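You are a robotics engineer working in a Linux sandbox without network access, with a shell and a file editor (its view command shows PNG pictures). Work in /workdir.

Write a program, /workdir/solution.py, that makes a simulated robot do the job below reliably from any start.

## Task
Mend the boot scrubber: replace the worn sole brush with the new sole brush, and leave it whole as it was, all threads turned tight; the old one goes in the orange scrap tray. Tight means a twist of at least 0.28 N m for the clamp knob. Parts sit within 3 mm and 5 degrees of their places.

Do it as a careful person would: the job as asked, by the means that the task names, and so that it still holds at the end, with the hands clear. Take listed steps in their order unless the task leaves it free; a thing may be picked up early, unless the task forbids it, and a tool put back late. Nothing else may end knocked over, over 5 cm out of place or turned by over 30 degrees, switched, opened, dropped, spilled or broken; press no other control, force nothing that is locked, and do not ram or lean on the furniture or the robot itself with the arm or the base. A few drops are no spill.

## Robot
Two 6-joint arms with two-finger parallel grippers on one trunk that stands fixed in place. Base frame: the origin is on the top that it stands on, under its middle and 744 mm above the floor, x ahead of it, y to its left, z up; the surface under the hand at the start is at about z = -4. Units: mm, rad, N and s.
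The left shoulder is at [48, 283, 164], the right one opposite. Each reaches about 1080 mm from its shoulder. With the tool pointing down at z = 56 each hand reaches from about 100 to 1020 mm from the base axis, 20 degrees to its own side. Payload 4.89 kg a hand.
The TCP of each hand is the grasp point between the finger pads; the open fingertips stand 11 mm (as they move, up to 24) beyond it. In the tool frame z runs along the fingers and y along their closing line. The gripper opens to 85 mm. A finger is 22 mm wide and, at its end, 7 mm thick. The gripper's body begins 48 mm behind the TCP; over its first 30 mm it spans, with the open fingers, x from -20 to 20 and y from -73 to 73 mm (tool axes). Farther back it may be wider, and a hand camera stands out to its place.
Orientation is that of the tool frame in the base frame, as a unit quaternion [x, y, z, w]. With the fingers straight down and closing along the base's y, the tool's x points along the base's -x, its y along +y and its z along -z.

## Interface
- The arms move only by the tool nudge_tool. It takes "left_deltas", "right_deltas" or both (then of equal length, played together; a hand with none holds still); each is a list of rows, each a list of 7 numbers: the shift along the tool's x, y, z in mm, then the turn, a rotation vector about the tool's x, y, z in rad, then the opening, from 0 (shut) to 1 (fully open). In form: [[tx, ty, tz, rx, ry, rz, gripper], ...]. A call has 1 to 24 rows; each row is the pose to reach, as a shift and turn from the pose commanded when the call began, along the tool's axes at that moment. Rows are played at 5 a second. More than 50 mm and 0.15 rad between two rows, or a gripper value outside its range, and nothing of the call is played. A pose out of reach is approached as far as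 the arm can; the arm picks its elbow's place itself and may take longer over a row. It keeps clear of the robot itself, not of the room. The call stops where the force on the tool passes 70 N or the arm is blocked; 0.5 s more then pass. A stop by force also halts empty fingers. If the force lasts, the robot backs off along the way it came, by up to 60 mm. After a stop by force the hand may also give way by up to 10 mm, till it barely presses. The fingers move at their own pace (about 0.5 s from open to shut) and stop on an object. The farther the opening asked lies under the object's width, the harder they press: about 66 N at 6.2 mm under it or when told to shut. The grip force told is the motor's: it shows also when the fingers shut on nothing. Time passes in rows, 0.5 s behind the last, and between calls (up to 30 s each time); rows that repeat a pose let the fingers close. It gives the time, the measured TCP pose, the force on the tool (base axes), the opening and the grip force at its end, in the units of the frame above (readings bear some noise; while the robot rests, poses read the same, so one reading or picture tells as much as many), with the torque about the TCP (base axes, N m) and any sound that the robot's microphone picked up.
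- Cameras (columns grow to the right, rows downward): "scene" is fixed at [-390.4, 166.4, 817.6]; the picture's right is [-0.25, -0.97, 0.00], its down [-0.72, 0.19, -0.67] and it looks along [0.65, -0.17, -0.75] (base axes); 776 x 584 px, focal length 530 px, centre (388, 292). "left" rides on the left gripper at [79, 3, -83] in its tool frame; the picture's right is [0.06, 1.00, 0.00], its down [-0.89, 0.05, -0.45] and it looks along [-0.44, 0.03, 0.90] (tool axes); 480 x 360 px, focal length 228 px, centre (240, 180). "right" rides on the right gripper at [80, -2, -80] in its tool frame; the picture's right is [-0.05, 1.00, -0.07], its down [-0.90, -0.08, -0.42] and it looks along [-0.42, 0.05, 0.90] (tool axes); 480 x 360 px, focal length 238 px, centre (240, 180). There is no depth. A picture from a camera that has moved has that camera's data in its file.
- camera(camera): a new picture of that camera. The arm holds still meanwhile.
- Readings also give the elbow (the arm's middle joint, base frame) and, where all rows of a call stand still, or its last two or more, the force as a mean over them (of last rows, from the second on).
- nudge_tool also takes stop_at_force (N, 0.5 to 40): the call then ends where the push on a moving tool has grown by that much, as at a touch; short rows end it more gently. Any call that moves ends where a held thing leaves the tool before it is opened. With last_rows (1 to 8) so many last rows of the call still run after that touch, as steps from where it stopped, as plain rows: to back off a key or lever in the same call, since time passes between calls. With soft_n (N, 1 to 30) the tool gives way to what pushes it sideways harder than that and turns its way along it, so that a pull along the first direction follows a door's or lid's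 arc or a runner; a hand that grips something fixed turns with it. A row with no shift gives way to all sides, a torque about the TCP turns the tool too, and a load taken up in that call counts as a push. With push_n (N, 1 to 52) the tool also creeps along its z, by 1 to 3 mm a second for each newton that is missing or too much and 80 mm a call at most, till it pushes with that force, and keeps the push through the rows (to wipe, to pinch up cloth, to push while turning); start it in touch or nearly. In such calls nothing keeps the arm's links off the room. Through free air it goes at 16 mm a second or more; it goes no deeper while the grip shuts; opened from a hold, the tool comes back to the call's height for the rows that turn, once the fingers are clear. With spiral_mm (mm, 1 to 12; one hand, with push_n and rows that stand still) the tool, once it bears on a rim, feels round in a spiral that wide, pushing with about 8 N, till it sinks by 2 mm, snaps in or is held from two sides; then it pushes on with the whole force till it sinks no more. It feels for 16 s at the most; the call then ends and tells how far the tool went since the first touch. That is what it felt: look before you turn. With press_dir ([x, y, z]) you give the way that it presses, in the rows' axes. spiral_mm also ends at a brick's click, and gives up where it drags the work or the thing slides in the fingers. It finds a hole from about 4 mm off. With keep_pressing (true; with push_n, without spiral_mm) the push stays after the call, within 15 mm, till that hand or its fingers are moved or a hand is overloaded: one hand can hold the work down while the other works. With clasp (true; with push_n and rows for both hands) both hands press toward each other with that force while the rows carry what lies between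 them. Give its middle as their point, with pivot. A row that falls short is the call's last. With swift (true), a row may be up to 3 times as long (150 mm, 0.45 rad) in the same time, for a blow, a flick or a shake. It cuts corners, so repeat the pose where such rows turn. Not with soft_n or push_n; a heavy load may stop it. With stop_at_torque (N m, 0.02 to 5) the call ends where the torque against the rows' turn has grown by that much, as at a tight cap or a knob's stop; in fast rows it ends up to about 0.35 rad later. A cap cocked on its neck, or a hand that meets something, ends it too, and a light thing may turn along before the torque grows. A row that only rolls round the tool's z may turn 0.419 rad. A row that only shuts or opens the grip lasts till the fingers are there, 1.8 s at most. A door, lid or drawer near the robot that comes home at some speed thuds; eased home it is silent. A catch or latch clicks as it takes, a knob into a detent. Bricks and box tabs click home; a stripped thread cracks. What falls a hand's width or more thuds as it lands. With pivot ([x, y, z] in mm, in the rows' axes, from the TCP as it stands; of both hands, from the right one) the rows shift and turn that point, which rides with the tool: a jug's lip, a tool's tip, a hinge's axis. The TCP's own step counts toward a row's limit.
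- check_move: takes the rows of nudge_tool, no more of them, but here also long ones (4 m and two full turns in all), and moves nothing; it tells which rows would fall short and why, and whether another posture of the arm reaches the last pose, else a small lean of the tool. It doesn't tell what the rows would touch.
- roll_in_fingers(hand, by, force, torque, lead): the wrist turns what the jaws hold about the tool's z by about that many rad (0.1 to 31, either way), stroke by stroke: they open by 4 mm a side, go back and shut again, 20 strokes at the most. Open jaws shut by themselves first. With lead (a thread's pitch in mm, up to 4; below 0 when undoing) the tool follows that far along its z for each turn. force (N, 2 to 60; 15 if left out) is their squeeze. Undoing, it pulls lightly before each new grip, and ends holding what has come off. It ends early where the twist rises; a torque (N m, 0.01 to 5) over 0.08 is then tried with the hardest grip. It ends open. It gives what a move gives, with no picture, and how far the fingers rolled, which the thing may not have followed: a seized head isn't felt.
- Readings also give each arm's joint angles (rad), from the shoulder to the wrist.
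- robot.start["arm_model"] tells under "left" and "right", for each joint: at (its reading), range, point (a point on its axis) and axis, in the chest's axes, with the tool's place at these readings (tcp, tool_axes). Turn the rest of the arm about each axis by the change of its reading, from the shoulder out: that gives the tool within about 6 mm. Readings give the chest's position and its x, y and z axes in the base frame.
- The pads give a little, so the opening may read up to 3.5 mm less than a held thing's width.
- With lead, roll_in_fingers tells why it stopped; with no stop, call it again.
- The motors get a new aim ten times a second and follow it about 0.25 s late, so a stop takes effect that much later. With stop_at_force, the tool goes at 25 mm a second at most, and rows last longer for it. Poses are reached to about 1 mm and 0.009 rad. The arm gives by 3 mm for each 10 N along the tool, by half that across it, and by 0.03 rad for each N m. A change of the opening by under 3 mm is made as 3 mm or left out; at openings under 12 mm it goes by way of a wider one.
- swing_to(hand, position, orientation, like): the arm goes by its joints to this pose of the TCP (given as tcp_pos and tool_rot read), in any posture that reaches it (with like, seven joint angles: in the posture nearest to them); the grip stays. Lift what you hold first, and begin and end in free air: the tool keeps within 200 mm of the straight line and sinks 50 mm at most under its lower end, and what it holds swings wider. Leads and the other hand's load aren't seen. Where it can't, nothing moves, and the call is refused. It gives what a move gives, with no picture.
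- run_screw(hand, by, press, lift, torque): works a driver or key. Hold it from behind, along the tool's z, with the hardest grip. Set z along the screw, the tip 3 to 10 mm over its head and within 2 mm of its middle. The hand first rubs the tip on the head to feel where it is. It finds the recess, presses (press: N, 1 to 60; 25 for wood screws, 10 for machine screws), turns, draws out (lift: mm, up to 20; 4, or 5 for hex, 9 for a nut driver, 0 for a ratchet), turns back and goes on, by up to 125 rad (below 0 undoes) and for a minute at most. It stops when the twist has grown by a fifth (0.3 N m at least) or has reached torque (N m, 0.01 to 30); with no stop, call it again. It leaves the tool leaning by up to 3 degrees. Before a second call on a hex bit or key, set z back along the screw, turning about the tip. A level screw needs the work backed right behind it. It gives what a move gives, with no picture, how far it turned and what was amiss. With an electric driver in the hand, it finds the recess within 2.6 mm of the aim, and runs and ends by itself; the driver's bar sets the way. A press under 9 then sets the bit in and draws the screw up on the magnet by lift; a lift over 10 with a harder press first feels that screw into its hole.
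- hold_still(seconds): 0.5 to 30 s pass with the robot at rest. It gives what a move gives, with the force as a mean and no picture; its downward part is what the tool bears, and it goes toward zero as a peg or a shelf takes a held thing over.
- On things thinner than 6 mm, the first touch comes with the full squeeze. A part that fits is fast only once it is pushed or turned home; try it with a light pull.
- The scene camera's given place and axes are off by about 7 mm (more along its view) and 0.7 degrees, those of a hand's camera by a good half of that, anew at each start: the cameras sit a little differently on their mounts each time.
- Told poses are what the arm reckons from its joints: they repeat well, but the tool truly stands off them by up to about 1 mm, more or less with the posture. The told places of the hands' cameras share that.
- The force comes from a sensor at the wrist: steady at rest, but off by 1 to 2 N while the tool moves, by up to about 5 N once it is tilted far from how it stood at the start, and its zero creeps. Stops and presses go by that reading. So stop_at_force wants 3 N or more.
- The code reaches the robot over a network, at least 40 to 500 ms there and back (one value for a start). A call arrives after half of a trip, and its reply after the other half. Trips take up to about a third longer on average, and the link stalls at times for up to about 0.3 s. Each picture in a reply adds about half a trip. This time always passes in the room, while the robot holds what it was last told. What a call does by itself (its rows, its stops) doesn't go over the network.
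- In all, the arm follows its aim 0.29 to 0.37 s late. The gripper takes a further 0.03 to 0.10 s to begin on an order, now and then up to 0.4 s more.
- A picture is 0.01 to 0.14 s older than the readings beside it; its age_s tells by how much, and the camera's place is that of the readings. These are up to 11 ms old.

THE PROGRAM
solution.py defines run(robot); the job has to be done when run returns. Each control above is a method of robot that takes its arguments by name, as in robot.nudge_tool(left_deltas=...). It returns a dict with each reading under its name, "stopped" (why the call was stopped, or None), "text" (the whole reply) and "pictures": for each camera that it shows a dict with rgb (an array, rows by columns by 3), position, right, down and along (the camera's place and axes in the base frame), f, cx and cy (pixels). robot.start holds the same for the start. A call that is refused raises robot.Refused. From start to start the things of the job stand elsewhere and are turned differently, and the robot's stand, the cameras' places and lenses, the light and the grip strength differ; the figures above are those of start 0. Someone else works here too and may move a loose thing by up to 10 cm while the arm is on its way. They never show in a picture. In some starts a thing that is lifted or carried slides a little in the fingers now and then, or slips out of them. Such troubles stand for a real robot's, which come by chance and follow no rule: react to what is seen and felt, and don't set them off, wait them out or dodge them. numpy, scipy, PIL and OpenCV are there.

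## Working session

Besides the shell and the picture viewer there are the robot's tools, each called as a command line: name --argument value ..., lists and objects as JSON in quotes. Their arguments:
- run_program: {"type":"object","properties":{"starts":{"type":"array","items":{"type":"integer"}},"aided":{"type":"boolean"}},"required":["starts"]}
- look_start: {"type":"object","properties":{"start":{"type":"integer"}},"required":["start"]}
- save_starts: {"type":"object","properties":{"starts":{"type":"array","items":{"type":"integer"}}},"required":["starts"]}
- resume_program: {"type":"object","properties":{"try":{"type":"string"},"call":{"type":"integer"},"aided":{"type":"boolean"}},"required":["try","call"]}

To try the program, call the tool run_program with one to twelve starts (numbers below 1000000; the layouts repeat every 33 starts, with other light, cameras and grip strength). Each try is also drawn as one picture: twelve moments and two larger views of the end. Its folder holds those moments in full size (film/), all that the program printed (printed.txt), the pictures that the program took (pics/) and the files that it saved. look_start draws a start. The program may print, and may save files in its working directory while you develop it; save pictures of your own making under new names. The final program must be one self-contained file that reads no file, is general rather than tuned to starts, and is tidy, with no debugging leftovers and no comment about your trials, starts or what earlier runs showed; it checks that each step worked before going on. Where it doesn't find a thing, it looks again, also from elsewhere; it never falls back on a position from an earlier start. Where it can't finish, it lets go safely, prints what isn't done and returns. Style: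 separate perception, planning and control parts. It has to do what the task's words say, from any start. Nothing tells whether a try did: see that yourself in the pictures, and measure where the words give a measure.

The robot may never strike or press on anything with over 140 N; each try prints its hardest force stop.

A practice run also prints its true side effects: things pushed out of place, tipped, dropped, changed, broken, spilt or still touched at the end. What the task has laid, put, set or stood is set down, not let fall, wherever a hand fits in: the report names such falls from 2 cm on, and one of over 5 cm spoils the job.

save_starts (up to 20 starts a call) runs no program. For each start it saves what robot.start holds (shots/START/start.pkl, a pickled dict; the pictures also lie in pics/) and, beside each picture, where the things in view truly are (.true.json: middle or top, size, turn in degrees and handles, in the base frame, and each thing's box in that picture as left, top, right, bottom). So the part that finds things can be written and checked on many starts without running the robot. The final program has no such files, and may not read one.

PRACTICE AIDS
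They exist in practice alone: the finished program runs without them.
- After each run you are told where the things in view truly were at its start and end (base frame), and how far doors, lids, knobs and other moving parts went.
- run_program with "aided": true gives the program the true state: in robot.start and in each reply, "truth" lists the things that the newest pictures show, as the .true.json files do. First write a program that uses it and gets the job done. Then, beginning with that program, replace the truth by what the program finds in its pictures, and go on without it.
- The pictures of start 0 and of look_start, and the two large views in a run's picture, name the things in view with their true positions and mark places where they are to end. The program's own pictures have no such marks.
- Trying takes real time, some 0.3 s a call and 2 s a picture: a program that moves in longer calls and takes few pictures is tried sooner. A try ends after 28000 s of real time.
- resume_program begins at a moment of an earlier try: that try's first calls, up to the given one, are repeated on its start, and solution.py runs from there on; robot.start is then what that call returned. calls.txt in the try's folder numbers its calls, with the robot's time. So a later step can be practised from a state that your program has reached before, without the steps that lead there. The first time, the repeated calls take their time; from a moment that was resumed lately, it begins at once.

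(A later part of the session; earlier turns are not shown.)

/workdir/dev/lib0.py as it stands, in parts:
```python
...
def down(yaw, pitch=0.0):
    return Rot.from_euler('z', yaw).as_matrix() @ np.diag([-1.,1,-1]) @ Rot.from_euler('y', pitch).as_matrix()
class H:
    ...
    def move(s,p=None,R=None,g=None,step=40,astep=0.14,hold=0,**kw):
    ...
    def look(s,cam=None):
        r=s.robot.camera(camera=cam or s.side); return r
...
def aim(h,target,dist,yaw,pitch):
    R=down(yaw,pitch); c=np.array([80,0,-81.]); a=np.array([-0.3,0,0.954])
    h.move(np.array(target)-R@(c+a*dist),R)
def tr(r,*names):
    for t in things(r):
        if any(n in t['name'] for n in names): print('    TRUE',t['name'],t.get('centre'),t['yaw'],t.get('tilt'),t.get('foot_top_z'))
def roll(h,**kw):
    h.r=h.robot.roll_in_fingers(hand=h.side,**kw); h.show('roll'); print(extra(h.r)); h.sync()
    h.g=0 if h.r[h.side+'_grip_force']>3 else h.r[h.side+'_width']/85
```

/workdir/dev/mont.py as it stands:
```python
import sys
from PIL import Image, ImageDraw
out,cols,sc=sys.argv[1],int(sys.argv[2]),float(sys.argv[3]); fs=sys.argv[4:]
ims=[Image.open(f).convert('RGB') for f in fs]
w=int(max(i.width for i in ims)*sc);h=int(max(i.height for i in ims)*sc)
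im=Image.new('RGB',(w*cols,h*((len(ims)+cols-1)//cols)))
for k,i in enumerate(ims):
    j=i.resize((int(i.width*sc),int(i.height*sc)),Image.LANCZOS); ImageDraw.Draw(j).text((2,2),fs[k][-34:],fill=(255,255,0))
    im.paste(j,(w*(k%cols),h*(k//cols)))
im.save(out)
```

resume_program --try "009_start1" --call 94 --aided true

```text
start 1: the program crashed; ended at 472 s after 13 calls; force stops 0; side effects: bs frame is still touched; picture: runs/010_start1/film.png
truly, at the start (base frame, mm): scrubber base middle [283.0, -62.0, 63.0], turned -105.0 degrees; new sole brush middle [320.0, -336.0, 17.0], turned -8.0 degrees; scraper frame middle [283.0, -62.0, 42.0], turned -105.0 degrees; side brush middle [306.0, 27.0, 69.0], turned -105.0 degrees; side brush middle [260.0, -150.0, 69.0], turned 75.0 degrees; clamp knob middle [311.0, 45.0, 125.0], turned 71.0 degrees; clamp knob middle [255.0, -169.0, 125.0], turned 100.0 degrees; worn sole brush middle [283.0, -62.0, 30.0], turned -105.0 degrees; orange scrap tray top [468.0, 198.0, 0.0], turned -92.0 degrees; scrubber leaflet middle [617.0, -165.0, 135.0], turned -94.0 degrees; scrap tray middle [468.0, 198.0, 13.0], turned -92.0 degrees
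truly, at the end (base frame, mm): scrubber base middle [282.0, -62.0, 63.0], turned -105.0 degrees; new sole brush middle [320.0, -336.0, 17.0], turned -8.0 degrees; scraper frame middle [172.0, 36.0, 175.0], turned -94.0 degrees; side brush middle [256.0, 203.0, 38.0], turned -105.0 degrees; side brush middle [434.0, -472.0, 38.0], turned 74.0 degrees; clamp knob middle [331.0, -440.0, 9.0], turned -73.0 degrees; worn sole brush middle [282.0, -62.0, 30.0], turned -105.0 degrees; orange scrap tray top [468.0, 198.0, 0.0], turned -92.0 degrees; scrubber leaflet middle [617.0, -165.0, 135.0], turned -94.0 degrees; scrap tray middle [468.0, 198.0, 13.0], turned -92.0 degrees
 0.06, -0.01] w 25.2 0.2 
 right t 450.4 pos [212.2, -43.8, 100.2] err [-0.3  0.1  0.2] [-0.004 -0.005  0.002] F [-0.3, -0.1, 0.3] T [0.0, -0.03, -0.02] w 25.2 0.1 
 right t 452.9 pos [212.6, -44.1, 57.3] err [ 0.1 -0.2  0.3] [-0.001 -0.006  0.002] F [-0.5, -0.2, 0.7] T [0.03, -0.07, 0.0] w 25.2 0.0 
 right t 454.9 pos [212.5, -44.1, 57.3] err [ 0.  -0.2  0.3] [ 0.002 -0.003  0.001] F [-1.5, 0.4, 3.3] T [-0.09, -0.01, 0.02] w 3.3 80.2 
 right t 456.5 pos [211.9, -44.5, 69.8] err [-0.6 -0.6 -0.2] [0.    0.003 0.002] F [-0.2, 0.1, -3.5] T [0.04, 0.14, -0.01] w 3.3 80.1 
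    TRUE scraper frame [282.0, -62.0, 54.0] -105.0 0 [36.0, 73.0]
 right t 459.3 pos [212.6, -43.9, 120.3] err [ 0.1 -0.   0.3] [-0.004 -0.001  0.001] F [-0.6, 0.3, -3.4] T [0.0, 0.1, -0.02] w 3.3 80.1 
    TRUE scraper frame [282.0, -62.0, 105.0] -105.0 0 [86.0, 124.0]
 right t 462.3 pos [211.8, -44.2, 175.4] err [-0.7 -0.3  0.4] [-0.004 -0.001  0.001] F [-0.1, 0.0, -3.5] T [0.05, 0.17, 0.0] w 3.3 80.5 
    TRUE scraper frame [281.0, -62.0, 160.0] -105.0 0 [141.0, 179.0]
 right t 464.1 pos [300.1, 59.8, 189.9] err [ 0.1 -0.2 -0.1] [-0.004 -0.001  0.001] F [-0.6, -0.4, -3.2] T [0.11, 0.1, 0.0] w 3.3 80.2 
 right t 465.9 pos [109.1, 29.6, 189.7] err [-0.9 -0.4 -0.3] [-0.004 -0.001  0.001] F [0.7, 0.0, -2.9] T [0.06, 0.31, -0.01] w 3.3 80.4 
 right t 467.1 pos [100.0, 40.3, 190.0] err [0.  0.3 0. ] [-0.003  0.    -0.005] F [0.1, -0.5, -3.3] T [0.09, 0.2, -0.01] w 3.3 80.1 
 left t 471.5 pos [289.2, -61.0, 227.2] err [1.  8.9 2. ] [ 0.005  0.006 -0.044] F [0.3, -0.2, -0.2] T [0.03, 0.07, 0.02] w 85.1 0.1 
['left hand out of reach, approached as far as the arm can: row 18 (row 18: joint 6 at its end (1 is at the shoulder); short by 9.0 mm and 0.052 rad)']
Traceback (most recent call last):
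  File "solution.py", line 63, in run
    aim(L,c,300,y+2.5,0); L.look()
    ~~~^^^^^^^^^^^^^^^^^
  File "solution.py", line 43, in aim
    h.move(np.array(target)-R@(c+a*dist),R)
    ~~~~~~^^^^^^^^^^^^^^^^^^^^^^^^^^^^^^^^^
  File "solution.py", line 29, in move
    if np.linalg.norm(np.array(s.r[s.side+'_tcp_pos'])-s.p)>8: print(extra(s.r)); raise RuntimeError('short')
                                                                                  ^^^^^^^^^^^^^^^^^^^^^^^^^^^
RuntimeError: short
```

```bash
cd /workdir; tail -1 runs/010_start1/calls.txt
cat > dev/e3.py <<'E'
def run(robot):
    L=H(robot,'left'); R=H(robot,'right')
    y=np.radians(-15); c=np.array([282,-62,20.])
    L.look()
    aim(L,c,260,y+1.57,0.2); L.look()
    L.move([282,-62,150],down(y+np.pi/2))
    L.move([282,-62,70]); L.look()
    L.move([282,-62,10],stop_at_force=4); 
    L.move([282,-62,32]); L.move(g=0,hold=3); L.look()
    L.move([282,-62,60],stop_at_force=20); L.move([282,-62,190]); tr(L.look(),'worn')
    L.move([468,198,190],down(np.radians(-2))); L.move([468,198,80]); L.move([468,198,10],stop_at_force=4); L.look(); L.move(g=0.73,hold=2); L.move([468,198,200]); tr(L.look(),'worn','tray')
    aim(L,c,240,y+1.57,0.2); L.look()
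    aim(L,c,240,y+1.57,-0.3); L.look()
    L.move([340,-60,190],down(y+1.57)); L.look()
    aim(L,c,250,y,0.3); L.look()
    aim(L,c,240,y-1.57,0.2); L.look()
    aim(L,c,240,y-2.8,-0.2); L.look()
    aim(L,c,250,y-1,0);
    L.look('scene')
E
cat dev/lib0.py dev/e3.py > solution.py
```

```text
107 471.5 s nudge_tool
```

resume_program --try "010_start1" --call 107 --aided true

```text
start 1: the program crashed; ended at 485 s after 12 calls; force stops 0; side effects: bs worn is still touched; bs frame is still touched; picture: runs/011_start1/film.png
truly, at the start (base frame, mm): scrubber base middle [283.0, -62.0, 63.0], turned -105.0 degrees; new sole brush middle [320.0, -336.0, 17.0], turned -8.0 degrees; scraper frame middle [283.0, -62.0, 42.0], turned -105.0 degrees; side brush middle [306.0, 27.0, 69.0], turned -105.0 degrees; side brush middle [260.0, -150.0, 69.0], turned 75.0 degrees; clamp knob middle [311.0, 45.0, 125.0], turned 71.0 degrees; clamp knob middle [255.0, -169.0, 125.0], turned 100.0 degrees; worn sole brush middle [283.0, -62.0, 30.0], turned -105.0 degrees; orange scrap tray top [468.0, 198.0, 0.0], turned -92.0 degrees; scrubber leaflet middle [617.0, -165.0, 135.0], turned -94.0 degrees; scrap tray middle [468.0, 198.0, 13.0], turned -92.0 degrees
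truly, at the end (base frame, mm): scrubber base middle [282.0, -62.0, 63.0], turned -105.0 degrees; new sole brush middle [320.0, -336.0, 17.0], turned -8.0 degrees; scraper frame middle [169.0, 40.0, 158.0], turned -96.0 degrees; side brush middle [256.0, 203.0, 38.0], turned -105.0 degrees; side brush middle [434.0, -472.0, 38.0], turned 74.0 degrees; clamp knob middle [331.0, -440.0, 9.0], turned -73.0 degrees; worn sole brush middle [278.0, -60.0, 109.0], turned -105.0 degrees; scrap tray middle [468.0, 198.0, 13.0], turned -92.0 degrees; scrubber leaflet middle [617.0, -165.0, 135.0], turned -94.0 degrees
 left t 473.9 pos [291.7, -28.3, 183.2] err [ 0.6 -0.2 -0.1] [-0.005  0.    -0.01 ] F [0.1, -0.7, -0.2] T [0.15, 0.0, 0.02] w 85.1 0.1 
 left t 475.3 pos [282.7, -62.3, 152.4] err [ 0.7 -0.3  2.4] [ 0.001  0.006 -0.009] F [1.5, 4.4, 7.4] T [0.07, 0.42, -0.21] w 85.8 2.9 
 left t 476.7 pos [282.7, -62.9, 75.3] err [ 0.7 -0.9  5.3] [ 0.004  0.018 -0.009] F [1.5, 2.7, 13.3] T [0.26, 0.86, -0.15] w 85.1 0.2 
 left t 478.3 pos [285.2, -63.7, 67.5] err [ 3.2 -1.7 57.5] [ 0.003  0.025 -0.009] F [6.9, -2.7, 6.7] T [0.3, 0.68, -0.02] w 85.1 0.1 stopped in row 1 (left hand): the force on the tool changed 
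[]
 left t 479.3 pos [280.7, -61.7, 37.4] err [-1.3  0.3  5.4] [ 0.001 -0.002 -0.001] F [1.3, 0.6, 14.0] T [0.44, 0.94, -0.05] w 85.1 0.0 
 left t 481.3 pos [282.4, -62.5, 36.6] err [ 0.4 -0.5  4.6] [-0.003 -0.012  0.007] F [5.0, -1.3, 11.0] T [0.24, 0.69, 0.03] w 54.8 84.3 
 left t 483.4 pos [282.5, -62.2, 58.5] err [ 0.5 -0.2 -1.5] [-0.005 -0.026  0.01 ] F [11.9, -5.1, -7.2] T [0.14, 0.05, 0.22] w 54.8 83.7 
 left t 484.7 pos [278.2, -60.8, 115.6] err [ -3.8   1.2 -74.4] [-0.007 -0.023  0.003] F [0.0, -0.5, -2.6] T [0.08, 0.02, 0.0] w 54.8 84.0 
['left hand out of reach, approached as far as the arm can: row 2 (row 2: the arm would meet the other arm; short by 9.0 mm and 0.0 rad)']
Traceback (most recent call last):
  File "solution.py", line 59, in run
    L.move([282,-62,60],stop_at_force=20); L.move([282,-62,190]); tr(L.look(),'worn')
                                           ~~~~~~^^^^^^^^^^^^^^^
  File "solution.py", line 29, in move
    if np.linalg.norm(np.array(s.r[s.side+'_tcp_pos'])-s.p)>8: print(extra(s.r)); raise RuntimeError('short')
                                                                                  ^^^^^^^^^^^^^^^^^^^^^^^^^^^
RuntimeError: short
```

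```bash
cd /workdir; python3 - <<'E'
s=open('dev/e3.py').read()
s=s.replace("    L.look()\n","    R.move([300,-100,260]); R.move([330,-450,260]); R.look()\n",1)
open('dev/e3.py','w').write(s)
E
cat dev/lib0.py dev/e3.py > solution.py
```

```text
(no output)
```

resume_program --try "010_start1" --call 106 --aided true

```text
start 1: the program ran to its end; ended at 520 s after 36 calls; force stops 0; side effects: bs frame is still touched; picture: runs/012_start1/film.png
truly, at the start (base frame, mm): scrubber base middle [283.0, -62.0, 63.0], turned -105.0 degrees; new sole brush middle [320.0, -336.0, 17.0], turned -8.0 degrees; scraper frame middle [283.0, -62.0, 42.0], turned -105.0 degrees; side brush middle [306.0, 27.0, 69.0], turned -105.0 degrees; side brush middle [260.0, -150.0, 69.0], turned 75.0 degrees; clamp knob middle [311.0, 45.0, 125.0], turned 71.0 degrees; clamp knob middle [255.0, -169.0, 125.0], turned 100.0 degrees; worn sole brush middle [283.0, -62.0, 30.0], turned -105.0 degrees; orange scrap tray top [468.0, 198.0, 0.0], turned -92.0 degrees; scrubber leaflet middle [617.0, -165.0, 135.0], turned -94.0 degrees; scrap tray middle [468.0, 198.0, 13.0], turned -92.0 degrees
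truly, at the end (base frame, mm): scrubber base middle [282.0, -62.0, 63.0], turned -105.0 degrees; new sole brush middle [320.0, -336.0, 17.0], turned -8.0 degrees; scraper frame middle [403.0, -454.0, 245.0], turned -94.0 degrees; side brush middle [256.0, 203.0, 38.0], turned -105.0 degrees; side brush middle [434.0, -472.0, 38.0], turned 74.0 degrees; clamp knob middle [330.0, 330.0, 9.0], turned -110.0 degrees; clamp knob middle [331.0, -440.0, 9.0], turned -73.0 degrees; worn sole brush middle [468.0, 198.0, 21.0], turned 178.0 degrees; orange scrap tray top [468.0, 198.0, 0.0], turned -92.0 degrees; scrubber leaflet middle [617.0, -165.0, 135.0], turned -94.0 degrees; scrap tray middle [468.0, 198.0, 13.0], turned -92.0 degrees
he tool changed 
[]
 left t 482.5 pos [282.0, -61.8, 32.0] err [0.  0.2 0. ] [0.002 0.001 0.   ] F [0.0, -0.2, -0.6] T [0.03, -0.01, 0.02] w 85.1 0.0 
 left t 484.5 pos [282.0, -62.1, 32.9] err [ 0.  -0.1  0.9] [-0.001  0.002  0.   ] F [-0.7, -0.4, 2.0] T [0.16, -0.19, -0.01] w 54.8 83.5 
 left t 486.6 pos [281.7, -61.7, 60.3] err [-0.3  0.3  0.3] [-0.001  0.002  0.   ] F [0.1, -0.2, -2.4] T [0.04, 0.04, 0.01] w 54.8 83.3 
 left t 488.2 pos [282.1, -61.9, 189.6] err [ 0.1  0.1 -0.4] [0.002 0.001 0.   ] F [0.0, -0.4, -2.5] T [0.04, 0.04, 0.01] w 54.8 83.7 
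    TRUE worn sole brush [282.0, -62.0, 187.0] -105.0 0 [166.0, 208.0]
 left t 491.1 pos [468.0, 198.1, 189.0] err [ 0.   0.1 -1. ] [-0.006  0.004 -0.001] F [-0.2, 0.0, -2.0] T [0.01, 0.01, 0.03] w 54.8 83.7 
 left t 492.5 pos [467.5, 197.9, 79.4] err [-0.5 -0.1 -0.6] [-0.006  0.002 -0.001] F [-0.2, -0.2, -1.1] T [0.02, -0.01, 0.03] w 54.8 83.2 
 left t 495.8 pos [468.5, 198.1, 24.5] err [ 0.5  0.1 14.5] [-0.006 -0.002 -0.001] F [0.0, -0.4, -0.6] T [0.08, -0.09, 0.03] w 54.8 83.6 stopped in row 2 (left hand): the force on the tool changed 
[]
 left t 497.6 pos [467.8, 197.4, 24.4] err [-0.7 -0.7 -0.1] [ 0.     0.002 -0.   ] F [0.1, -0.3, 0.2] T [0.05, 0.03, 0.04] w 62.9 0.0 
 left t 499.4 pos [467.5, 197.6, 199.5] err [-0.5 -0.4 -0.5] [ 0.     0.002 -0.   ] F [0.0, -0.2, -0.4] T [0.05, 0.01, 0.02] w 62.9 0.1 
    TRUE worn sole brush [468.0, 198.0, 21.0] 178.0 0 [0.0, 42.0]
    TRUE orange scrap tray None -92.0 None None
    TRUE scrap tray [468.0, 198.0, 13.0] -92.0 0 [-4.0, 30.0]
 left t 502.4 pos [291.8, -26.9, 162.7] err [ 0.1 -0.9 -0.7] [ 0.005  0.003 -0.001] F [0.0, -0.6, -0.1] T [0.1, 0.05, 0.03] w 62.9 0.1 
 left t 504.1 pos [272.5, -98.1, 163.1] err [-0.1 -1.3 -0.6] [ 0.003 -0.002  0.004] F [0.1, 0.2, -0.5] T [-0.04, 0.04, 0.01] w 62.9 0.0 
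 left t 505.9 pos [340.2, -60.6, 189.4] err [ 0.2 -0.6 -0.6] [0.006 0.005 0.003] F [0.0, -0.1, 0.0] T [0.01, 0.01, 0.01] w 62.9 0.1 
 left t 509.3 pos [332.0, -76.1, 167.8] err [ 0.4 -0.8 -1.2] [ 0.001  0.006 -0.002] F [0.9, 1.0, 0.7] T [-0.15, 0.09, 0.09] w 62.9 0.1 
 left t 512.7 pos [272.4, -99.1, 163.1] err [ 0.  -1.1 -0.3] [0.004 0.001 0.003] F [-0.1, 0.2, -0.5] T [-0.02, 0.0, 0.0] w 62.9 0.1 
 left t 515.7 pos [303.9, -60.4, 166.0] err [ 0.4 -0.1 -0.6] [0.002 0.007 0.004] F [0.2, 0.1, 0.6] T [0.0, -0.01, 0.03] w 62.9 0.0 
 left t 519.5 pos [283.7, -68.0, 176.6] err [ 0.2 -1.2 -0.9] [0.005 0.006 0.002] F [0.0, -0.1, -0.4] T [0.03, 0.03, 0.04] w 62.9 0.1
```

```bash
cd /workdir; d=runs/012_start1; head -8 $d/printed.txt | cut -c1-170; ls $d/pics/*.png | tr '\n' ' '; python3 dev/mont.py view/a.png 3 1.3 $(ls runs/010_start1/pics/*right.png) $(ls $d/pics/*right.png) $(ls $d/pics/*left.png | sed '2d;5d;9d')
```

```text
 right t 469.3 pos [300.2, -99.9, 260.8] err [0.2 0.1 0.8] [-0.003  0.     0.   ] F [-0.7, 0.7, -2.7] T [-0.1, 0.1, -0.01] w 3.3 80.3 
 right t 471.9 pos [331.5, -448.9, 260.6] err [1.5 1.1 0.6] [-0.003  0.     0.   ] F [-0.2, -0.1, -3.3] T [0.0, 0.18, -0.02] w 3.3 80.2 
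 left t 475.5 pos [289.5, -27.6, 182.3] err [-1.6  0.5 -1. ] [ 0.005  0.003 -0.001] F [0.2, -0.4, 0.2] T [0.08, 0.05, 0.01] w 85.1 0.1 
 left t 476.8 pos [280.0, -61.4, 149.3] err [-2.   0.6 -0.7] [ 0.006  0.002 -0.002] F [-0.1, 0.0, 0.2] T [0.0, 0.01, 0.02] w 85.1 0.0 
 left t 478.2 pos [280.8, -60.9, 68.9] err [-1.2  1.1 -1.1] [ 0.008  0.003 -0.002] F [0.4, -0.5, 0.1] T [0.07, 0.07, 0.04] w 85.1 0.1 
 left t 481.5 pos [280.5, -60.7, 19.9] err [-1.5  1.3  9.9] [ 0.004  0.001 -0.002] F [-0.5, -0.2, 1.0] T [0.02, -0.01, 0.02] w 85.1 0.1 stopped in row 2 (left hand): the 
[]
 left t 482.5 pos [282.0, -61.8, 32.0] err [0.  0.2 0. ] [0.002 0.001 0.   ] F [0.0, -0.2, -0.6] T [0.03, -0.01, 0.02] w 85.1 0.0 
runs/012_start1/pics/135_right.png runs/012_start1/pics/137_left.png runs/012_start1/pics/140_left.png runs/012_start1/pics/144_left.png runs/012_start1/pics/147_left.png runs/012_start1/pics/152_left.png runs/012_start1/pics/155_left.png runs/012_start1/pics/157_left.png runs/012_start1/pics/159_left.png runs/012_start1/pics/161_left.png runs/012_start1/pics/163_left.png runs/012_start1/pics/165_left.png runs/012_start1/pics/167_left.png runs/012_start1/pics/170_scene.png 
```

View /workdir/view/a.png

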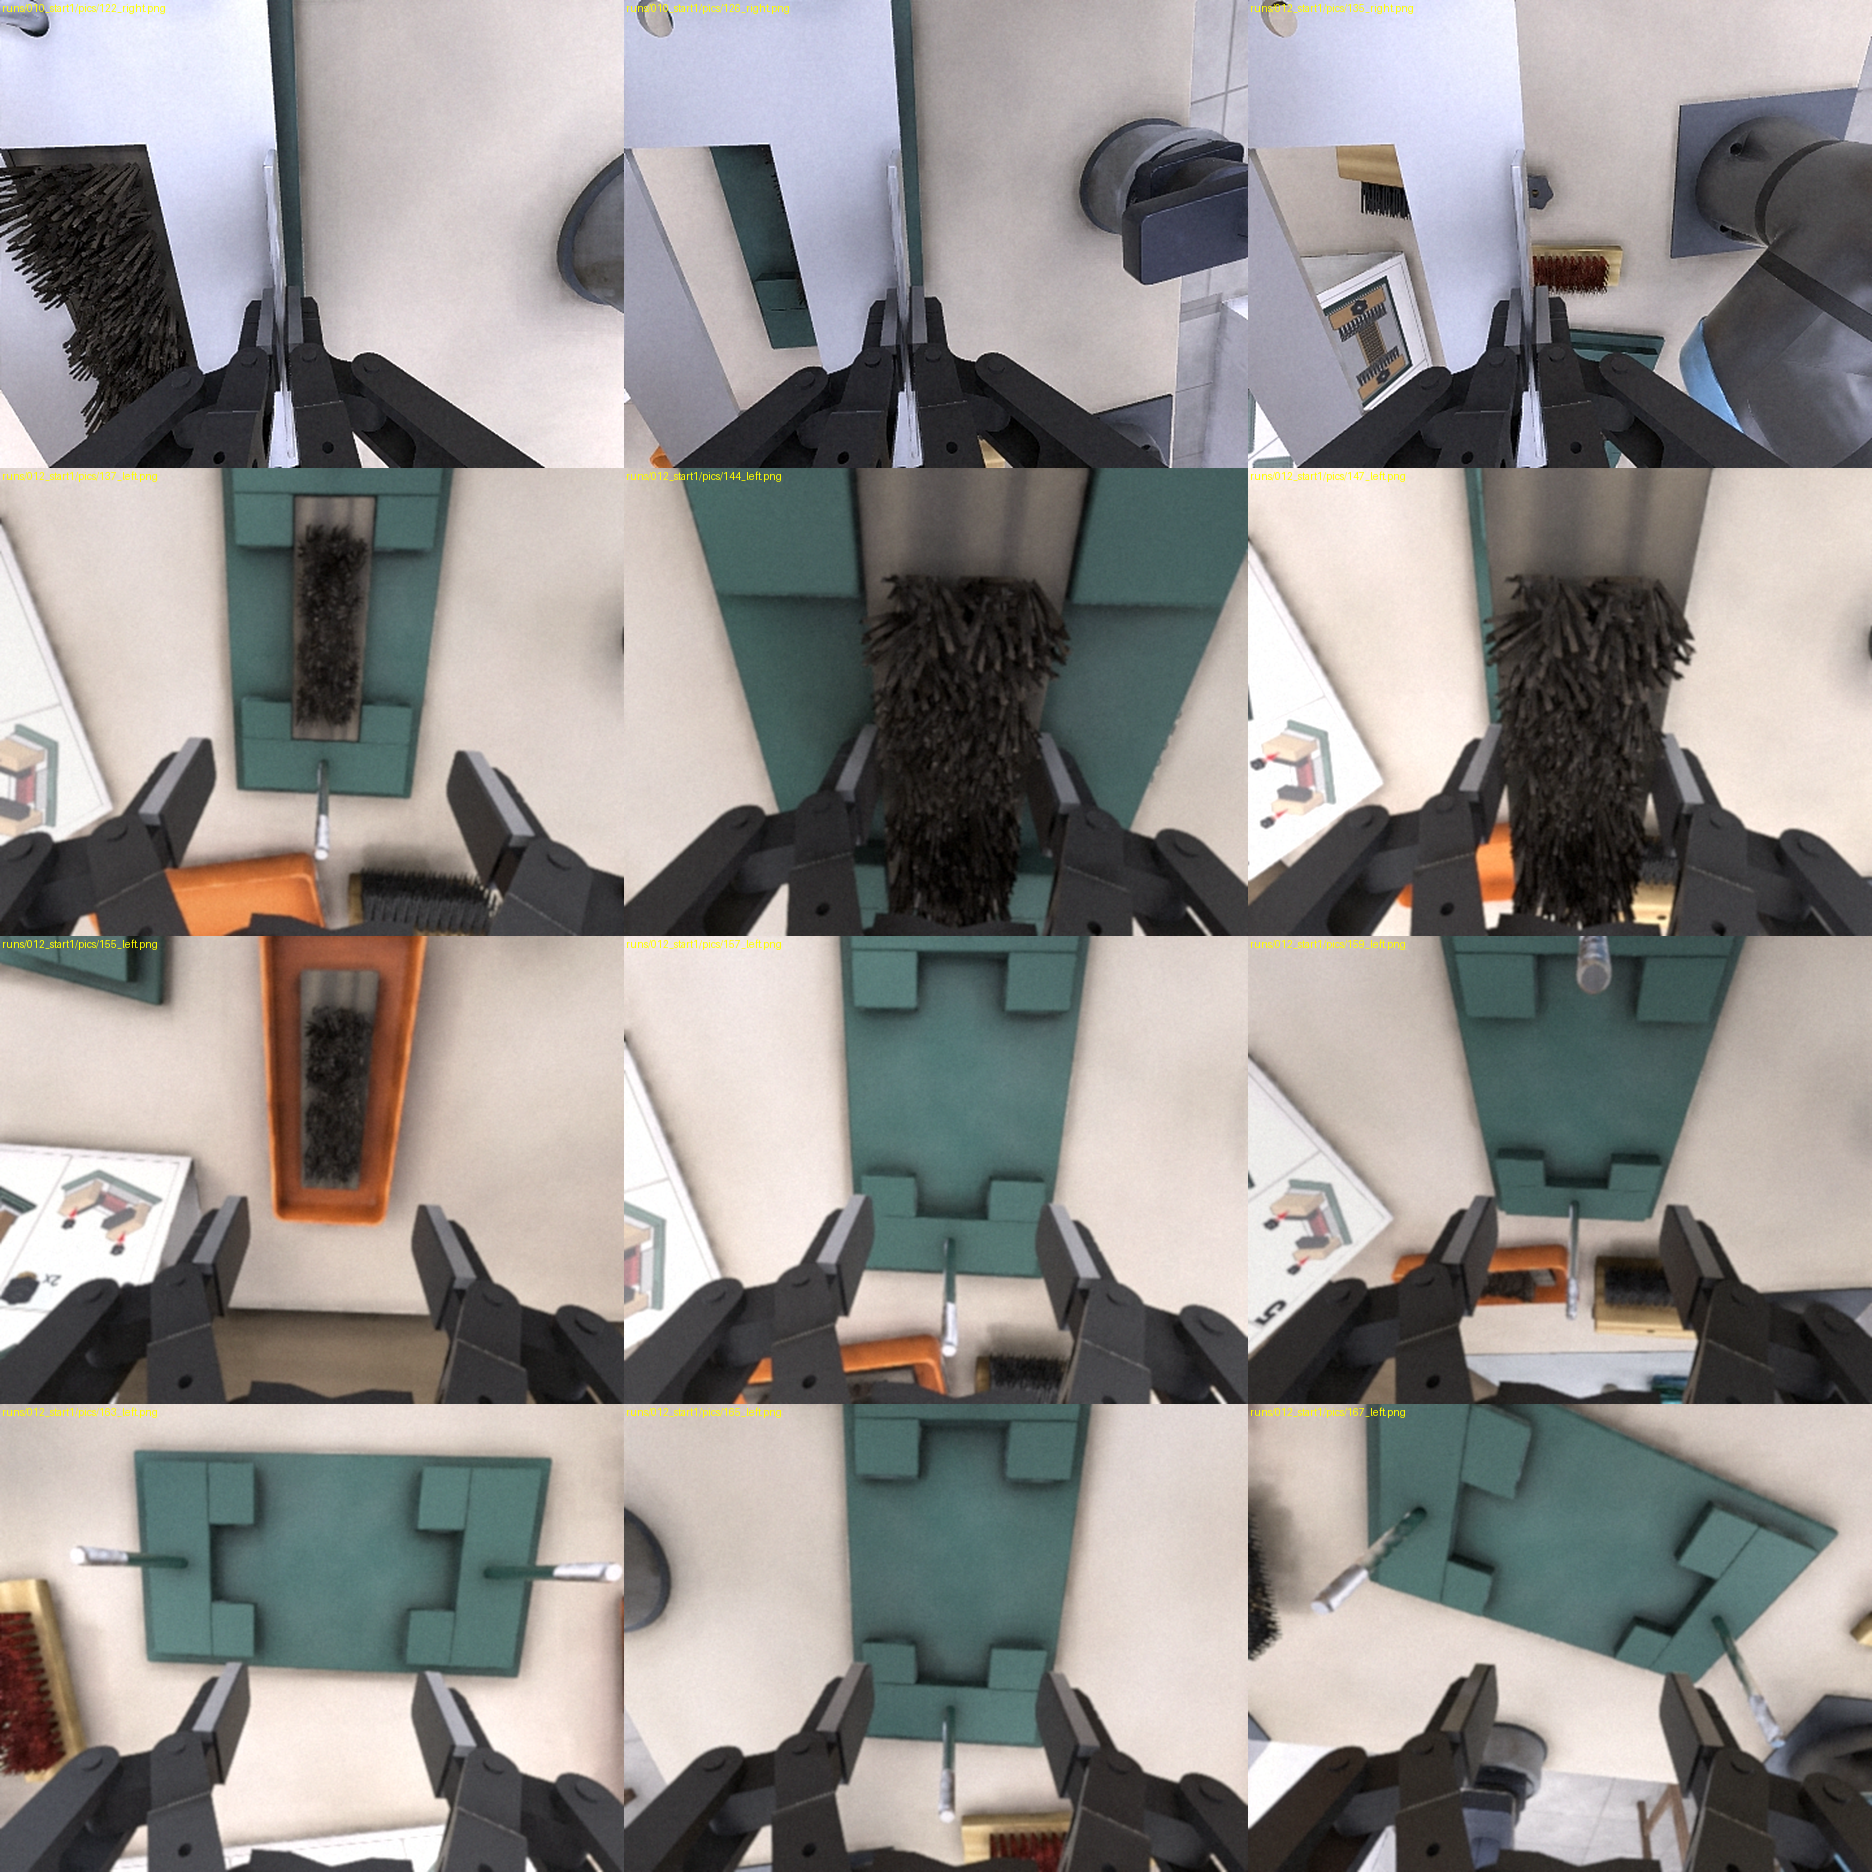

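```bash
cd /workdir; tail -1 runs/012_start1/calls.txt
cat > dev/e4.py <<'E'
def servo(h,p,R):
    h.move(p,R)
    e=np.array(p)-h.r[h.side+'_tcp_pos']
    if np.linalg.norm(e)>0.5: h.p=h.p-e*0.8; h.move(p,R)
def probe(h,p,R,z0,z1,offs,ax):
    for o in offs:
        q=np.array(p,float)+R[:,ax]*o
        h.move([*h.p[:2],z0]); servo(h,[q[0],q[1],z0],R); a=np.array(h.r[h.side+'_tcp_pos'])
        h.move([q[0],q[1],z1],stop_at_force=8,step=3); b=np.array(h.r[h.side+'_tcp_pos'])
        print('PROBE ax',ax,'off',o,'before',np.round(R.T@(a-p),1)[:2],'after',np.round(R.T@(b-p),1)[:2],'z',b[2],h.r[h.side+'_force'],h.r[h.side+'_torque'],bool(h.r['stopped']))
    h.move([*h.p[:2],z0])
def run(robot):
    L=H(robot,'left'); R=H(robot,'right')
    y=np.radians(-15); c=np.array([282,-62,20.])
    L.move([468,198,190],down(np.radians(-2)),g=0.78); L.move([468,197.7,24.5]); L.move(g=0,hold=3); L.move([468,198,190])
    Q=down(y+np.pi/2)
    L.move([282,-62,190],Q); L.move([282,-62,55])
    probe(L,c,Q,55,40,[-3,-2,-1,0,1,2,3],0); probe(L,c,Q,55,40,[-3,-2,-1,1,2,3],1)
    L.move([284,-60,52]); L.move(push_n=10,spiral_mm=5); tr(L.r,'worn'); L.move(g=0.9,hold=2); L.move([282,-62,250]); L.move([400,400,400],down(0))
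    u=np.array([np.cos(y),np.sin(y),0]); b=np.array([212.3,-44.3,0])
    R.move([300,-100,260]); R.move(b+[0,0,200],Q); 
    probe(R,b,Q,170,155,[-3,-2,-1,0,1,2,3],0); probe(R,b,Q,170,155,[-3,-2,-1,1,2,3],1)
    R.move(b+[0,0,170]); R.move(b+[0,0,50],stop_at_force=8); tr(R.r,'frame')
E
cat dev/lib0.py dev/e4.py > solution.py
```

```text
142 519.5 s camera
```

resume_program --try "012_start1" --call 142 --aided true

```text
start 1: the program ran to its end; ended at 678 s after 116 calls; force stops 0; side effects: bs frame is still touched; picture: runs/013_start1/film.png
truly, at the start (base frame, mm): scrubber base middle [283.0, -62.0, 63.0], turned -105.0 degrees; new sole brush middle [320.0, -336.0, 17.0], turned -8.0 degrees; scraper frame middle [283.0, -62.0, 42.0], turned -105.0 degrees; side brush middle [306.0, 27.0, 69.0], turned -105.0 degrees; side brush middle [260.0, -150.0, 69.0], turned 75.0 degrees; clamp knob middle [311.0, 45.0, 125.0], turned 71.0 degrees; clamp knob middle [255.0, -169.0, 125.0], turned 100.0 degrees; worn sole brush middle [283.0, -62.0, 30.0], turned -105.0 degrees; orange scrap tray top [468.0, 198.0, 0.0], turned -92.0 degrees; scrubber leaflet middle [617.0, -165.0, 135.0], turned -94.0 degrees; scrap tray middle [468.0, 198.0, 13.0], turned -92.0 degrees
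truly, at the end (base frame, mm): scrubber base middle [282.0, -62.0, 63.0], turned -105.0 degrees; new sole brush middle [320.0, -336.0, 17.0], turned -8.0 degrees; scraper frame middle [281.0, -62.0, 42.0], turned -105.0 degrees; side brush middle [256.0, 203.0, 38.0], turned -105.0 degrees; side brush middle [434.0, -472.0, 38.0], turned 74.0 degrees; clamp knob middle [330.0, 330.0, 9.0], turned -110.0 degrees; clamp knob middle [331.0, -440.0, 9.0], turned -73.0 degrees; worn sole brush middle [282.0, -62.0, 30.0], turned -105.0 degrees; orange scrap tray top [468.0, 198.0, 0.0], turned -92.0 degrees; scrap tray middle [468.0, 198.0, 13.0], turned -92.0 degrees; scrubber leaflet middle [617.0, -165.0, 135.0], turned -94.0 degrees
 0.0] w 3.3 80.1 
PROBE ax 1 off -1 before [ 0.  -0.6] after [ 0.6 -0.9] z 155.0 [-0.6, -0.2, -2.6] [0.06, 0.09, 0.0] False
 right t 658.2 pos [212.5, -45.2, 169.5] err [-0.8 -0.6 -0.5] [-0.006  0.011  0.001] F [-0.1, -0.1, -3.2] T [0.06, 0.16, -0.02] w 3.3 80.3 
 right t 659.2 pos [210.7, -44.9, 169.6] err [-0.6 -0.9 -0.4] [-0.005  0.009  0.001] F [-0.2, 0.2, -2.9] T [0.03, 0.17, -0.02] w 3.3 80.3 
 right t 660.2 pos [210.9, -44.2, 170.5] err [-0.4 -0.2  0.5] [-0.005  0.009  0.001] F [-0.3, -0.1, -3.2] T [0.08, 0.15, -0.02] w 3.3 80.1 
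 right t 662.0 pos [211.4, -44.2, 155.8] err [ 0.1 -0.2  0.8] [-0.005  0.009  0.001] F [-0.2, 0.1, -2.4] T [0.04, 0.16, 0.0] w 3.3 80.3 
PROBE ax 1 off 1 before [0.3 1.4] after [0.1 0.9] z 155.8 [-0.2, 0.1, -2.4] [0.04, 0.16, 0.0] False
 right t 663.0 pos [211.3, -44.4, 170.1] err [-0.  -0.4  0.1] [-0.006  0.011  0.001] F [-0.6, -0.2, -3.3] T [0.08, 0.09, -0.03] w 3.3 80.5 
 right t 664.0 pos [210.3, -43.8, 170.0] err [-0.1 -0.   0. ] [-0.005  0.009  0.001] F [-0.4, 0.3, -3.4] T [0.01, 0.12, -0.03] w 3.3 80.8 
 right t 665.8 pos [211.2, -43.5, 155.4] err [0.8 0.3 0.4] [-0.005  0.009  0.001] F [0.8, -0.8, -2.2] T [0.07, 0.07, -0.04] w 3.3 80.1 
PROBE ax 1 off 2 before [0.  2.1] after [-0.5  1.3] z 155.4 [0.8, -0.8, -2.2] [0.07, 0.07, -0.04] False
 right t 666.8 pos [210.8, -44.0, 170.4] err [ 0.4 -0.2  0.4] [-0.005  0.009  0.001] F [-0.1, -0.3, -3.2] T [0.09, 0.17, -0.01] w 3.3 80.1 
 right t 667.8 pos [209.8, -43.2, 170.2] err [0.4 0.3 0.2] [-0.005  0.009  0.001] F [-0.4, -0.1, -3.4] T [0.08, 0.14, -0.02] w 3.3 79.9 
 right t 668.8 pos [209.8, -43.2, 170.2] err [0.4 0.3 0.2] [-0.005  0.009  0.001] F [0.0, -0.4, -3.4] T [0.12, 0.19, -0.01] w 3.3 80.3 
 right t 670.6 pos [210.9, -43.7, 156.0] err [ 1.5 -0.2  1. ] [-0.004 -0.001  0.002] F [4.4, 0.4, -1.9] T [-0.01, -0.09, 0.03] w 3.3 80.3 
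PROBE ax 1 off 3 before [-0.4  2.7] after [-0.2  1.5] z 156.0 [4.4, 0.4, -1.9] [-0.01, -0.09, 0.03] False
 right t 671.6 pos [209.2, -44.0, 170.4] err [-0.2 -0.5  0.4] [-0.005  0.009  0.001] F [0.0, 0.0, -2.9] T [0.06, 0.19, -0.01] w 3.3 80.1 
 right t 672.6 pos [211.9, -44.3, 170.4] err [-0.4  0.   0.4] [-0.005  0.009  0.001] F [-0.5, 0.1, -2.8] T [0.04, 0.12, -0.01] w 3.3 80.4 
 right t 678.3 pos [211.0, -44.2, 57.5] err [-1.3  0.1  7.5] [ 0.002 -0.003  0.002] F [-0.3, -0.7, -2.2] T [0.24, 0.11, 0.0] w 3.3 80.4 stopped in row 3 (right hand): the force on the tool changed
[]
    TRUE scraper frame [281.0, -62.0, 42.0] -105.0 0 [24.0, 60.0]
```

```bash
cd /workdir; d=$(ls -d runs/* | tail -1); grep -v '^ left\|^ right\|^\[\]' $d/printed.txt | cut -c1-400; tail -1 $d/calls.txt
```

```text
PROBE ax 0 off -3 before [-2.4  0.1] after [-3.2 -0.2] z 48.4 [0.1, -0.2, 0.0] [0.19, 0.04, 0.03] True
PROBE ax 0 off -2 before [-1.6 -0.5] after [-1.7 -0.7] z 40.2 [-0.2, 0.1, -1.9] [-0.02, -0.01, 0.02] False
PROBE ax 0 off -1 before [-1.   0.4] after [-0.7 -0.6] z 40.3 [-0.1, -0.4, -1.9] [0.07, 0.0, 0.04] False
PROBE ax 0 off 0 before [ 0.4 -0.5] after [ 1.  -0.5] z 46.4 [-0.3, -0.4, 0.1] [-0.1, 0.0, 0.01] True
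PROBE ax 0 off 1 before [1.  0.3] after [1.6 0.1] z 48.6 [-0.1, -0.7, -0.1] [-0.13, 0.02, 0.01] True
PROBE ax 0 off 2 before [ 2.3 -0.4] after [ 3.1 -0.5] z 48.4 [-0.2, 0.1, -0.2] [-0.11, -0.04, 0.02] True
PROBE ax 0 off 3 before [2.9 0.1] after [ 3.2 -0.1] z 48.6 [0.0, -0.7, 0.0] [-0.11, 0.0, 0.02] True
PROBE ax 1 off -3 before [ 0.1 -3.4] after [ 0.3 -3.7] z 49.3 [0.0, -0.3, -2.0] [0.05, 0.05, 0.03] True
PROBE ax 1 off -2 before [ 0.2 -1.8] after [ 0.4 -1.3] z 49.2 [0.3, -0.5, -1.8] [0.08, 0.06, 0.03] True
PROBE ax 1 off -1 before [-0.1 -1.1] after [-0.4 -0.7] z 40.1 [0.0, -0.2, -1.9] [0.06, 0.01, 0.01] False
PROBE ax 1 off 1 before [0.  0.8] after [0.4 0.7] z 47.3 [0.9, -1.0, -1.2] [0.04, 0.0, 0.09] True
PROBE ax 1 off 2 before [-0.4  2.1] after [-0.5  1.8] z 49.1 [0.1, -0.3, -1.2] [0.12, 0.04, 0.02] True
PROBE ax 1 off 3 before [0.1 3.6] after [0.2 3.1] z 49.0 [0.1, -0.4, -0.9] [0.19, 0.01, 0.01] True
['the left tool went since the first touch: [-1.9, -1.6, -15.3]', 'stopped in row 1 (left hand): it sank and bears again, or is held from two sides; the commanded pose is now the measured one']
    TRUE worn sole brush [282.0, -62.0, 30.0] -105.0 0 [9.0, 51.0]
PROBE ax 0 off -3 before [-3.2  0.2] after [-2.7  0.1] z 162.9 [-0.5, -0.3, -3.0] [0.09, 0.11, -0.01] True
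PROBE ax 0 off -2 before [-1.1 -0. ] after [-1.2  0.2] z 155.3 [-0.2, -0.3, -2.8] [0.08, 0.17, 0.0] False
PROBE ax 0 off -1 before [-0.8 -0.4] after [-0.7  0.3] z 155.7 [-0.3, -0.7, -2.4] [0.14, 0.13, 0.01] False
PROBE ax 0 off 0 before [0.5 0.2] after [ 0.  -0.3] z 155.5 [-0.3, -0.2, -2.6] [0.09, 0.15, 0.02] False
PROBE ax 0 off 1 before [1.1 0.4] after [0.7 0.7] z 155.0 [0.1, 0.0, -2.5] [0.09, 0.18, 0.04] False
PROBE ax 0 off 2 before [ 2.2 -0.1] after [1.4 0.3] z 155.3 [2.2, 2.9, -1.9] [0.23, -0.01, 0.1] False
PROBE ax 0 off 3 before [ 3.5 -0.1] after [ 2.9 -0.3] z 162.8 [-0.2, 0.0, -1.9] [0.18, 0.01, -0.01] True
PROBE ax 1 off -3 before [ 0.2 -2.1] after [ 0.2 -1.8] z 162.4 [-1.4, 0.3, -2.4] [0.06, 0.09, 0.04] True
PROBE ax 1 off -2 before [-0.1 -2.6] after [-0.7 -2.5] z 162.4 [-0.3, 0.1, -1.1] [0.15, -0.01, 0.0] True
PROBE ax 1 off -1 before [ 0.  -0.6] after [ 0.6 -0.9] z 155.0 [-0.6, -0.2, -2.6] [0.06, 0.09, 0.0] False
PROBE ax 1 off 1 before [0.3 1.4] after [0.1 0.9] z 155.8 [-0.2, 0.1, -2.4] [0.04, 0.16, 0.0] False
PROBE ax 1 off 2 before [0.  2.1] after [-0.5  1.3] z 155.4 [0.8, -0.8, -2.2] [0.07, 0.07, -0.04] False
PROBE ax 1 off 3 before [-0.4  2.7] after [-0.2  1.5] z 156.0 [4.4, 0.4, -1.9] [-0.01, -0.09, 0.03] False
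    TRUE scraper frame [281.0, -62.0, 42.0] -105.0 0 [24.0, 60.0]
258 678.3 s nudge_tool
```

```bash
cd /workdir
python3 - <<'E'
s=open('dev/e4.py').read()
s=s[:s.index('def run')]+'''
def run(robot):
    L=H(robot,'left'); R=H(robot,'right')
    y=np.radians(-15); Q=down(y)
    R.move(g=0.3,hold=2); R.move(R.p+[0,0,180]); R.move([429.3,-490.3,230],Q,g=0.8); R.move([429.3,-490.3,89]); R.move(g=0,hold=3); R.move([429.3,-490.3,250])
    b=np.array([253.3,-168.7,0])
    R.move(b+[0,0,250])
    probe(R,b,Q,229,214,[-3,-2,-1,1,2,3],0); probe(R,b,Q,229,214,[-3,-2,2,3],1)
    R.move(b+[3,3,229]); R.move(push_n=8,spiral_mm=6); print('Z',R.p)
    R.move([*R.p[:2],110],stop_at_force=8); print('Z',R.p); tr(R.look(),'side','base')
    R.move(g=0.8,hold=2); R.move(b+[0,0,200]); R.move([330.5,-440,200]); R.move([330.5,-440,23]); R.move(g=0,hold=3); R.move([330.5,-440,200]); R.move(b+[0,0,200])
    probe(R,b,Q,165,145,[-4,-3,-2,-1,0,1,2,3,4],0)
    R.move(b+[0,0,165],down(y+1.5)); R.move(b+[0,0,140],stop_at_force=6); print('Z',R.p); tr(R.look(),'knob')
    for i in range(5):
        roll(R,by=31,force=30,lead=1.25,torque=0.6); tr(R.r,'knob','side','base')
        if R.r['stopped']: break
'''
open('dev/e5.py','w').write(s)
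E
cat dev/lib0.py dev/e5.py > solution.py
```

```text
(no output)
```

resume_program --try "013_start1" --call 258 --aided true

```text
start 1: the program ran to its end; ended at 836 s after 95 calls; force stops 0; side effects: bs base is still touched; picture: runs/014_start1/film.png
truly, at the start (base frame, mm): scrubber base middle [283.0, -62.0, 63.0], turned -105.0 degrees; new sole brush middle [320.0, -336.0, 17.0], turned -8.0 degrees; scraper frame middle [283.0, -62.0, 42.0], turned -105.0 degrees; side brush middle [306.0, 27.0, 69.0], turned -105.0 degrees; side brush middle [260.0, -150.0, 69.0], turned 75.0 degrees; clamp knob middle [311.0, 45.0, 125.0], turned 71.0 degrees; clamp knob middle [255.0, -169.0, 125.0], turned 100.0 degrees; worn sole brush middle [283.0, -62.0, 30.0], turned -105.0 degrees; orange scrap tray top [468.0, 198.0, 0.0], turned -92.0 degrees; scrubber leaflet middle [617.0, -165.0, 135.0], turned -94.0 degrees; scrap tray middle [468.0, 198.0, 13.0], turned -92.0 degrees
truly, at the end (base frame, mm): scrubber base middle [279.0, -63.0, 63.0], turned -106.0 degrees; new sole brush middle [320.0, -336.0, 17.0], turned -8.0 degrees; scraper frame middle [278.0, -64.0, 42.0], turned -106.0 degrees; side brush middle [254.0, -152.0, 69.0], turned 74.0 degrees; clamp knob middle [234.0, -86.0, 47.0], turned -118.0 degrees; worn sole brush middle [279.0, -63.0, 30.0], turned -106.0 degrees; scrubber leaflet middle [617.0, -165.0, 135.0], turned -94.0 degrees; scrap tray middle [468.0, 198.0, 13.0], turned -92.0 degrees
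00.9 pos [251.0, -167.9, 164.6] err [-0.2  0.1 -0.4] [-0.002  0.    -0.   ] F [-0.3, -0.6, -0.4] T [0.09, -0.03, -0.03] w 40.7 83.7 
 right t 802.0 pos [251.2, -167.9, 164.6] err [ 0.8  0.  -0.4] [-0.002  0.002 -0.001] F [0.1, -0.8, -0.6] T [0.11, 0.01, -0.02] w 40.7 83.2 
 right t 803.0 pos [250.1, -168.0, 165.0] err [-0.3 -0.1  0. ] [0.    0.002 0.001] F [0.0, -0.4, -0.5] T [0.07, -0.01, -0.01] w 40.7 84.1 
 right t 804.8 pos [250.2, -168.5, 155.4] err [-0.2 -0.6 10.4] [0.    0.002 0.001] F [-0.2, -1.0, 0.3] T [-0.01, 0.05, 0.0] w 40.7 83.3 stopped in row 6 (right hand): the force on the tool changed
[]
PROBE ax 0 off 3 before [ 3.3 -0.2] after [ 3.  -0.6] z 155.4 [-0.2, -1.0, 0.3] [-0.01, 0.05, 0.0] True
 right t 805.8 pos [250.1, -168.3, 164.9] err [-0.1  0.2 -0.1] [-0.     0.    -0.002] F [-0.2, 0.0, -0.9] T [0.0, -0.02, -0.03] w 40.7 83.9 
 right t 806.8 pos [249.4, -167.7, 165.3] err [-0.  -0.   0.3] [ 0.     0.002 -0.001] F [0.2, -0.1, -0.7] T [0.02, 0.02, -0.01] w 40.7 83.7 
 right t 808.8 pos [249.8, -168.0, 155.9] err [ 0.4 -0.3 10.9] [-0.    -0.     0.001] F [0.1, -1.2, 0.5] T [-0.01, 0.0, 0.0] w 40.7 83.9 stopped in row 6 (right hand): the force on the tool changed
[]
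PROBE ax 0 off 4 before [ 4. -0.] after [ 3.6 -0.2] z 155.9 [0.1, -1.2, 0.5] [-0.01, 0.0, 0.0] True
 right t 809.8 pos [248.8, -167.3, 164.9] err [-1.   0.7 -0.1] [ 0.     0.002 -0.002] F [-0.2, -0.4, -0.5] T [0.05, -0.02, -0.03] w 40.7 83.8 
 right t 812.8 pos [252.5, -168.0, 164.9] err [-0.8  0.7 -0.1] [-0.001  0.002 -0.004] F [0.0, -0.3, -0.3] T [0.04, -0.01, -0.02] w 40.7 84.3 
 right t 814.2 pos [253.3, -167.4, 156.9] err [ 0.   1.3 16.9] [-0.001  0.002 -0.004] F [0.3, -0.1, 1.3] T [0.04, 0.01, 0.0] w 40.7 83.1 stopped in row 1 (right hand): the force on the tool changed
[]
Z [ 253.3 -167.4  156.9]
    TRUE clamp knob [330.0, 330.0, 9.0] -110.0 0 [-4.0, 22.0]
    TRUE clamp knob [253.0, -168.0, 143.0] 13.0 0 [130.0, 156.0]
roll right t 836.3 pos [252.9, -168.1, 154.1] err [-0.4 -0.7 -2.8] [ 0.003 -0.001 -0.173] F [0.0, -0.3, 0.7] T [0.03, 0.0, -0.01] w 0.0 68.1 the grip shut on nothing
['fingers rolled: 3.316', 'strokes: 2', 'stopped: the grip shut on nothing']
    TRUE scrubber base [279.0, -63.0, 63.0] -106.0 0 [-4.0, 130.0]
    TRUE side brush [256.0, 203.0, 38.0] -105.0 0 [-4.0, 80.0]
    TRUE side brush [254.0, -152.0, 69.0] 74.0 0 [27.0, 111.0]
    TRUE clamp knob [330.0, 330.0, 9.0] -110.0 0 [-4.0, 22.0]
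    TRUE clamp knob [234.0, -86.0, 47.0] -118.0 90 [22.0, 72.0]
```

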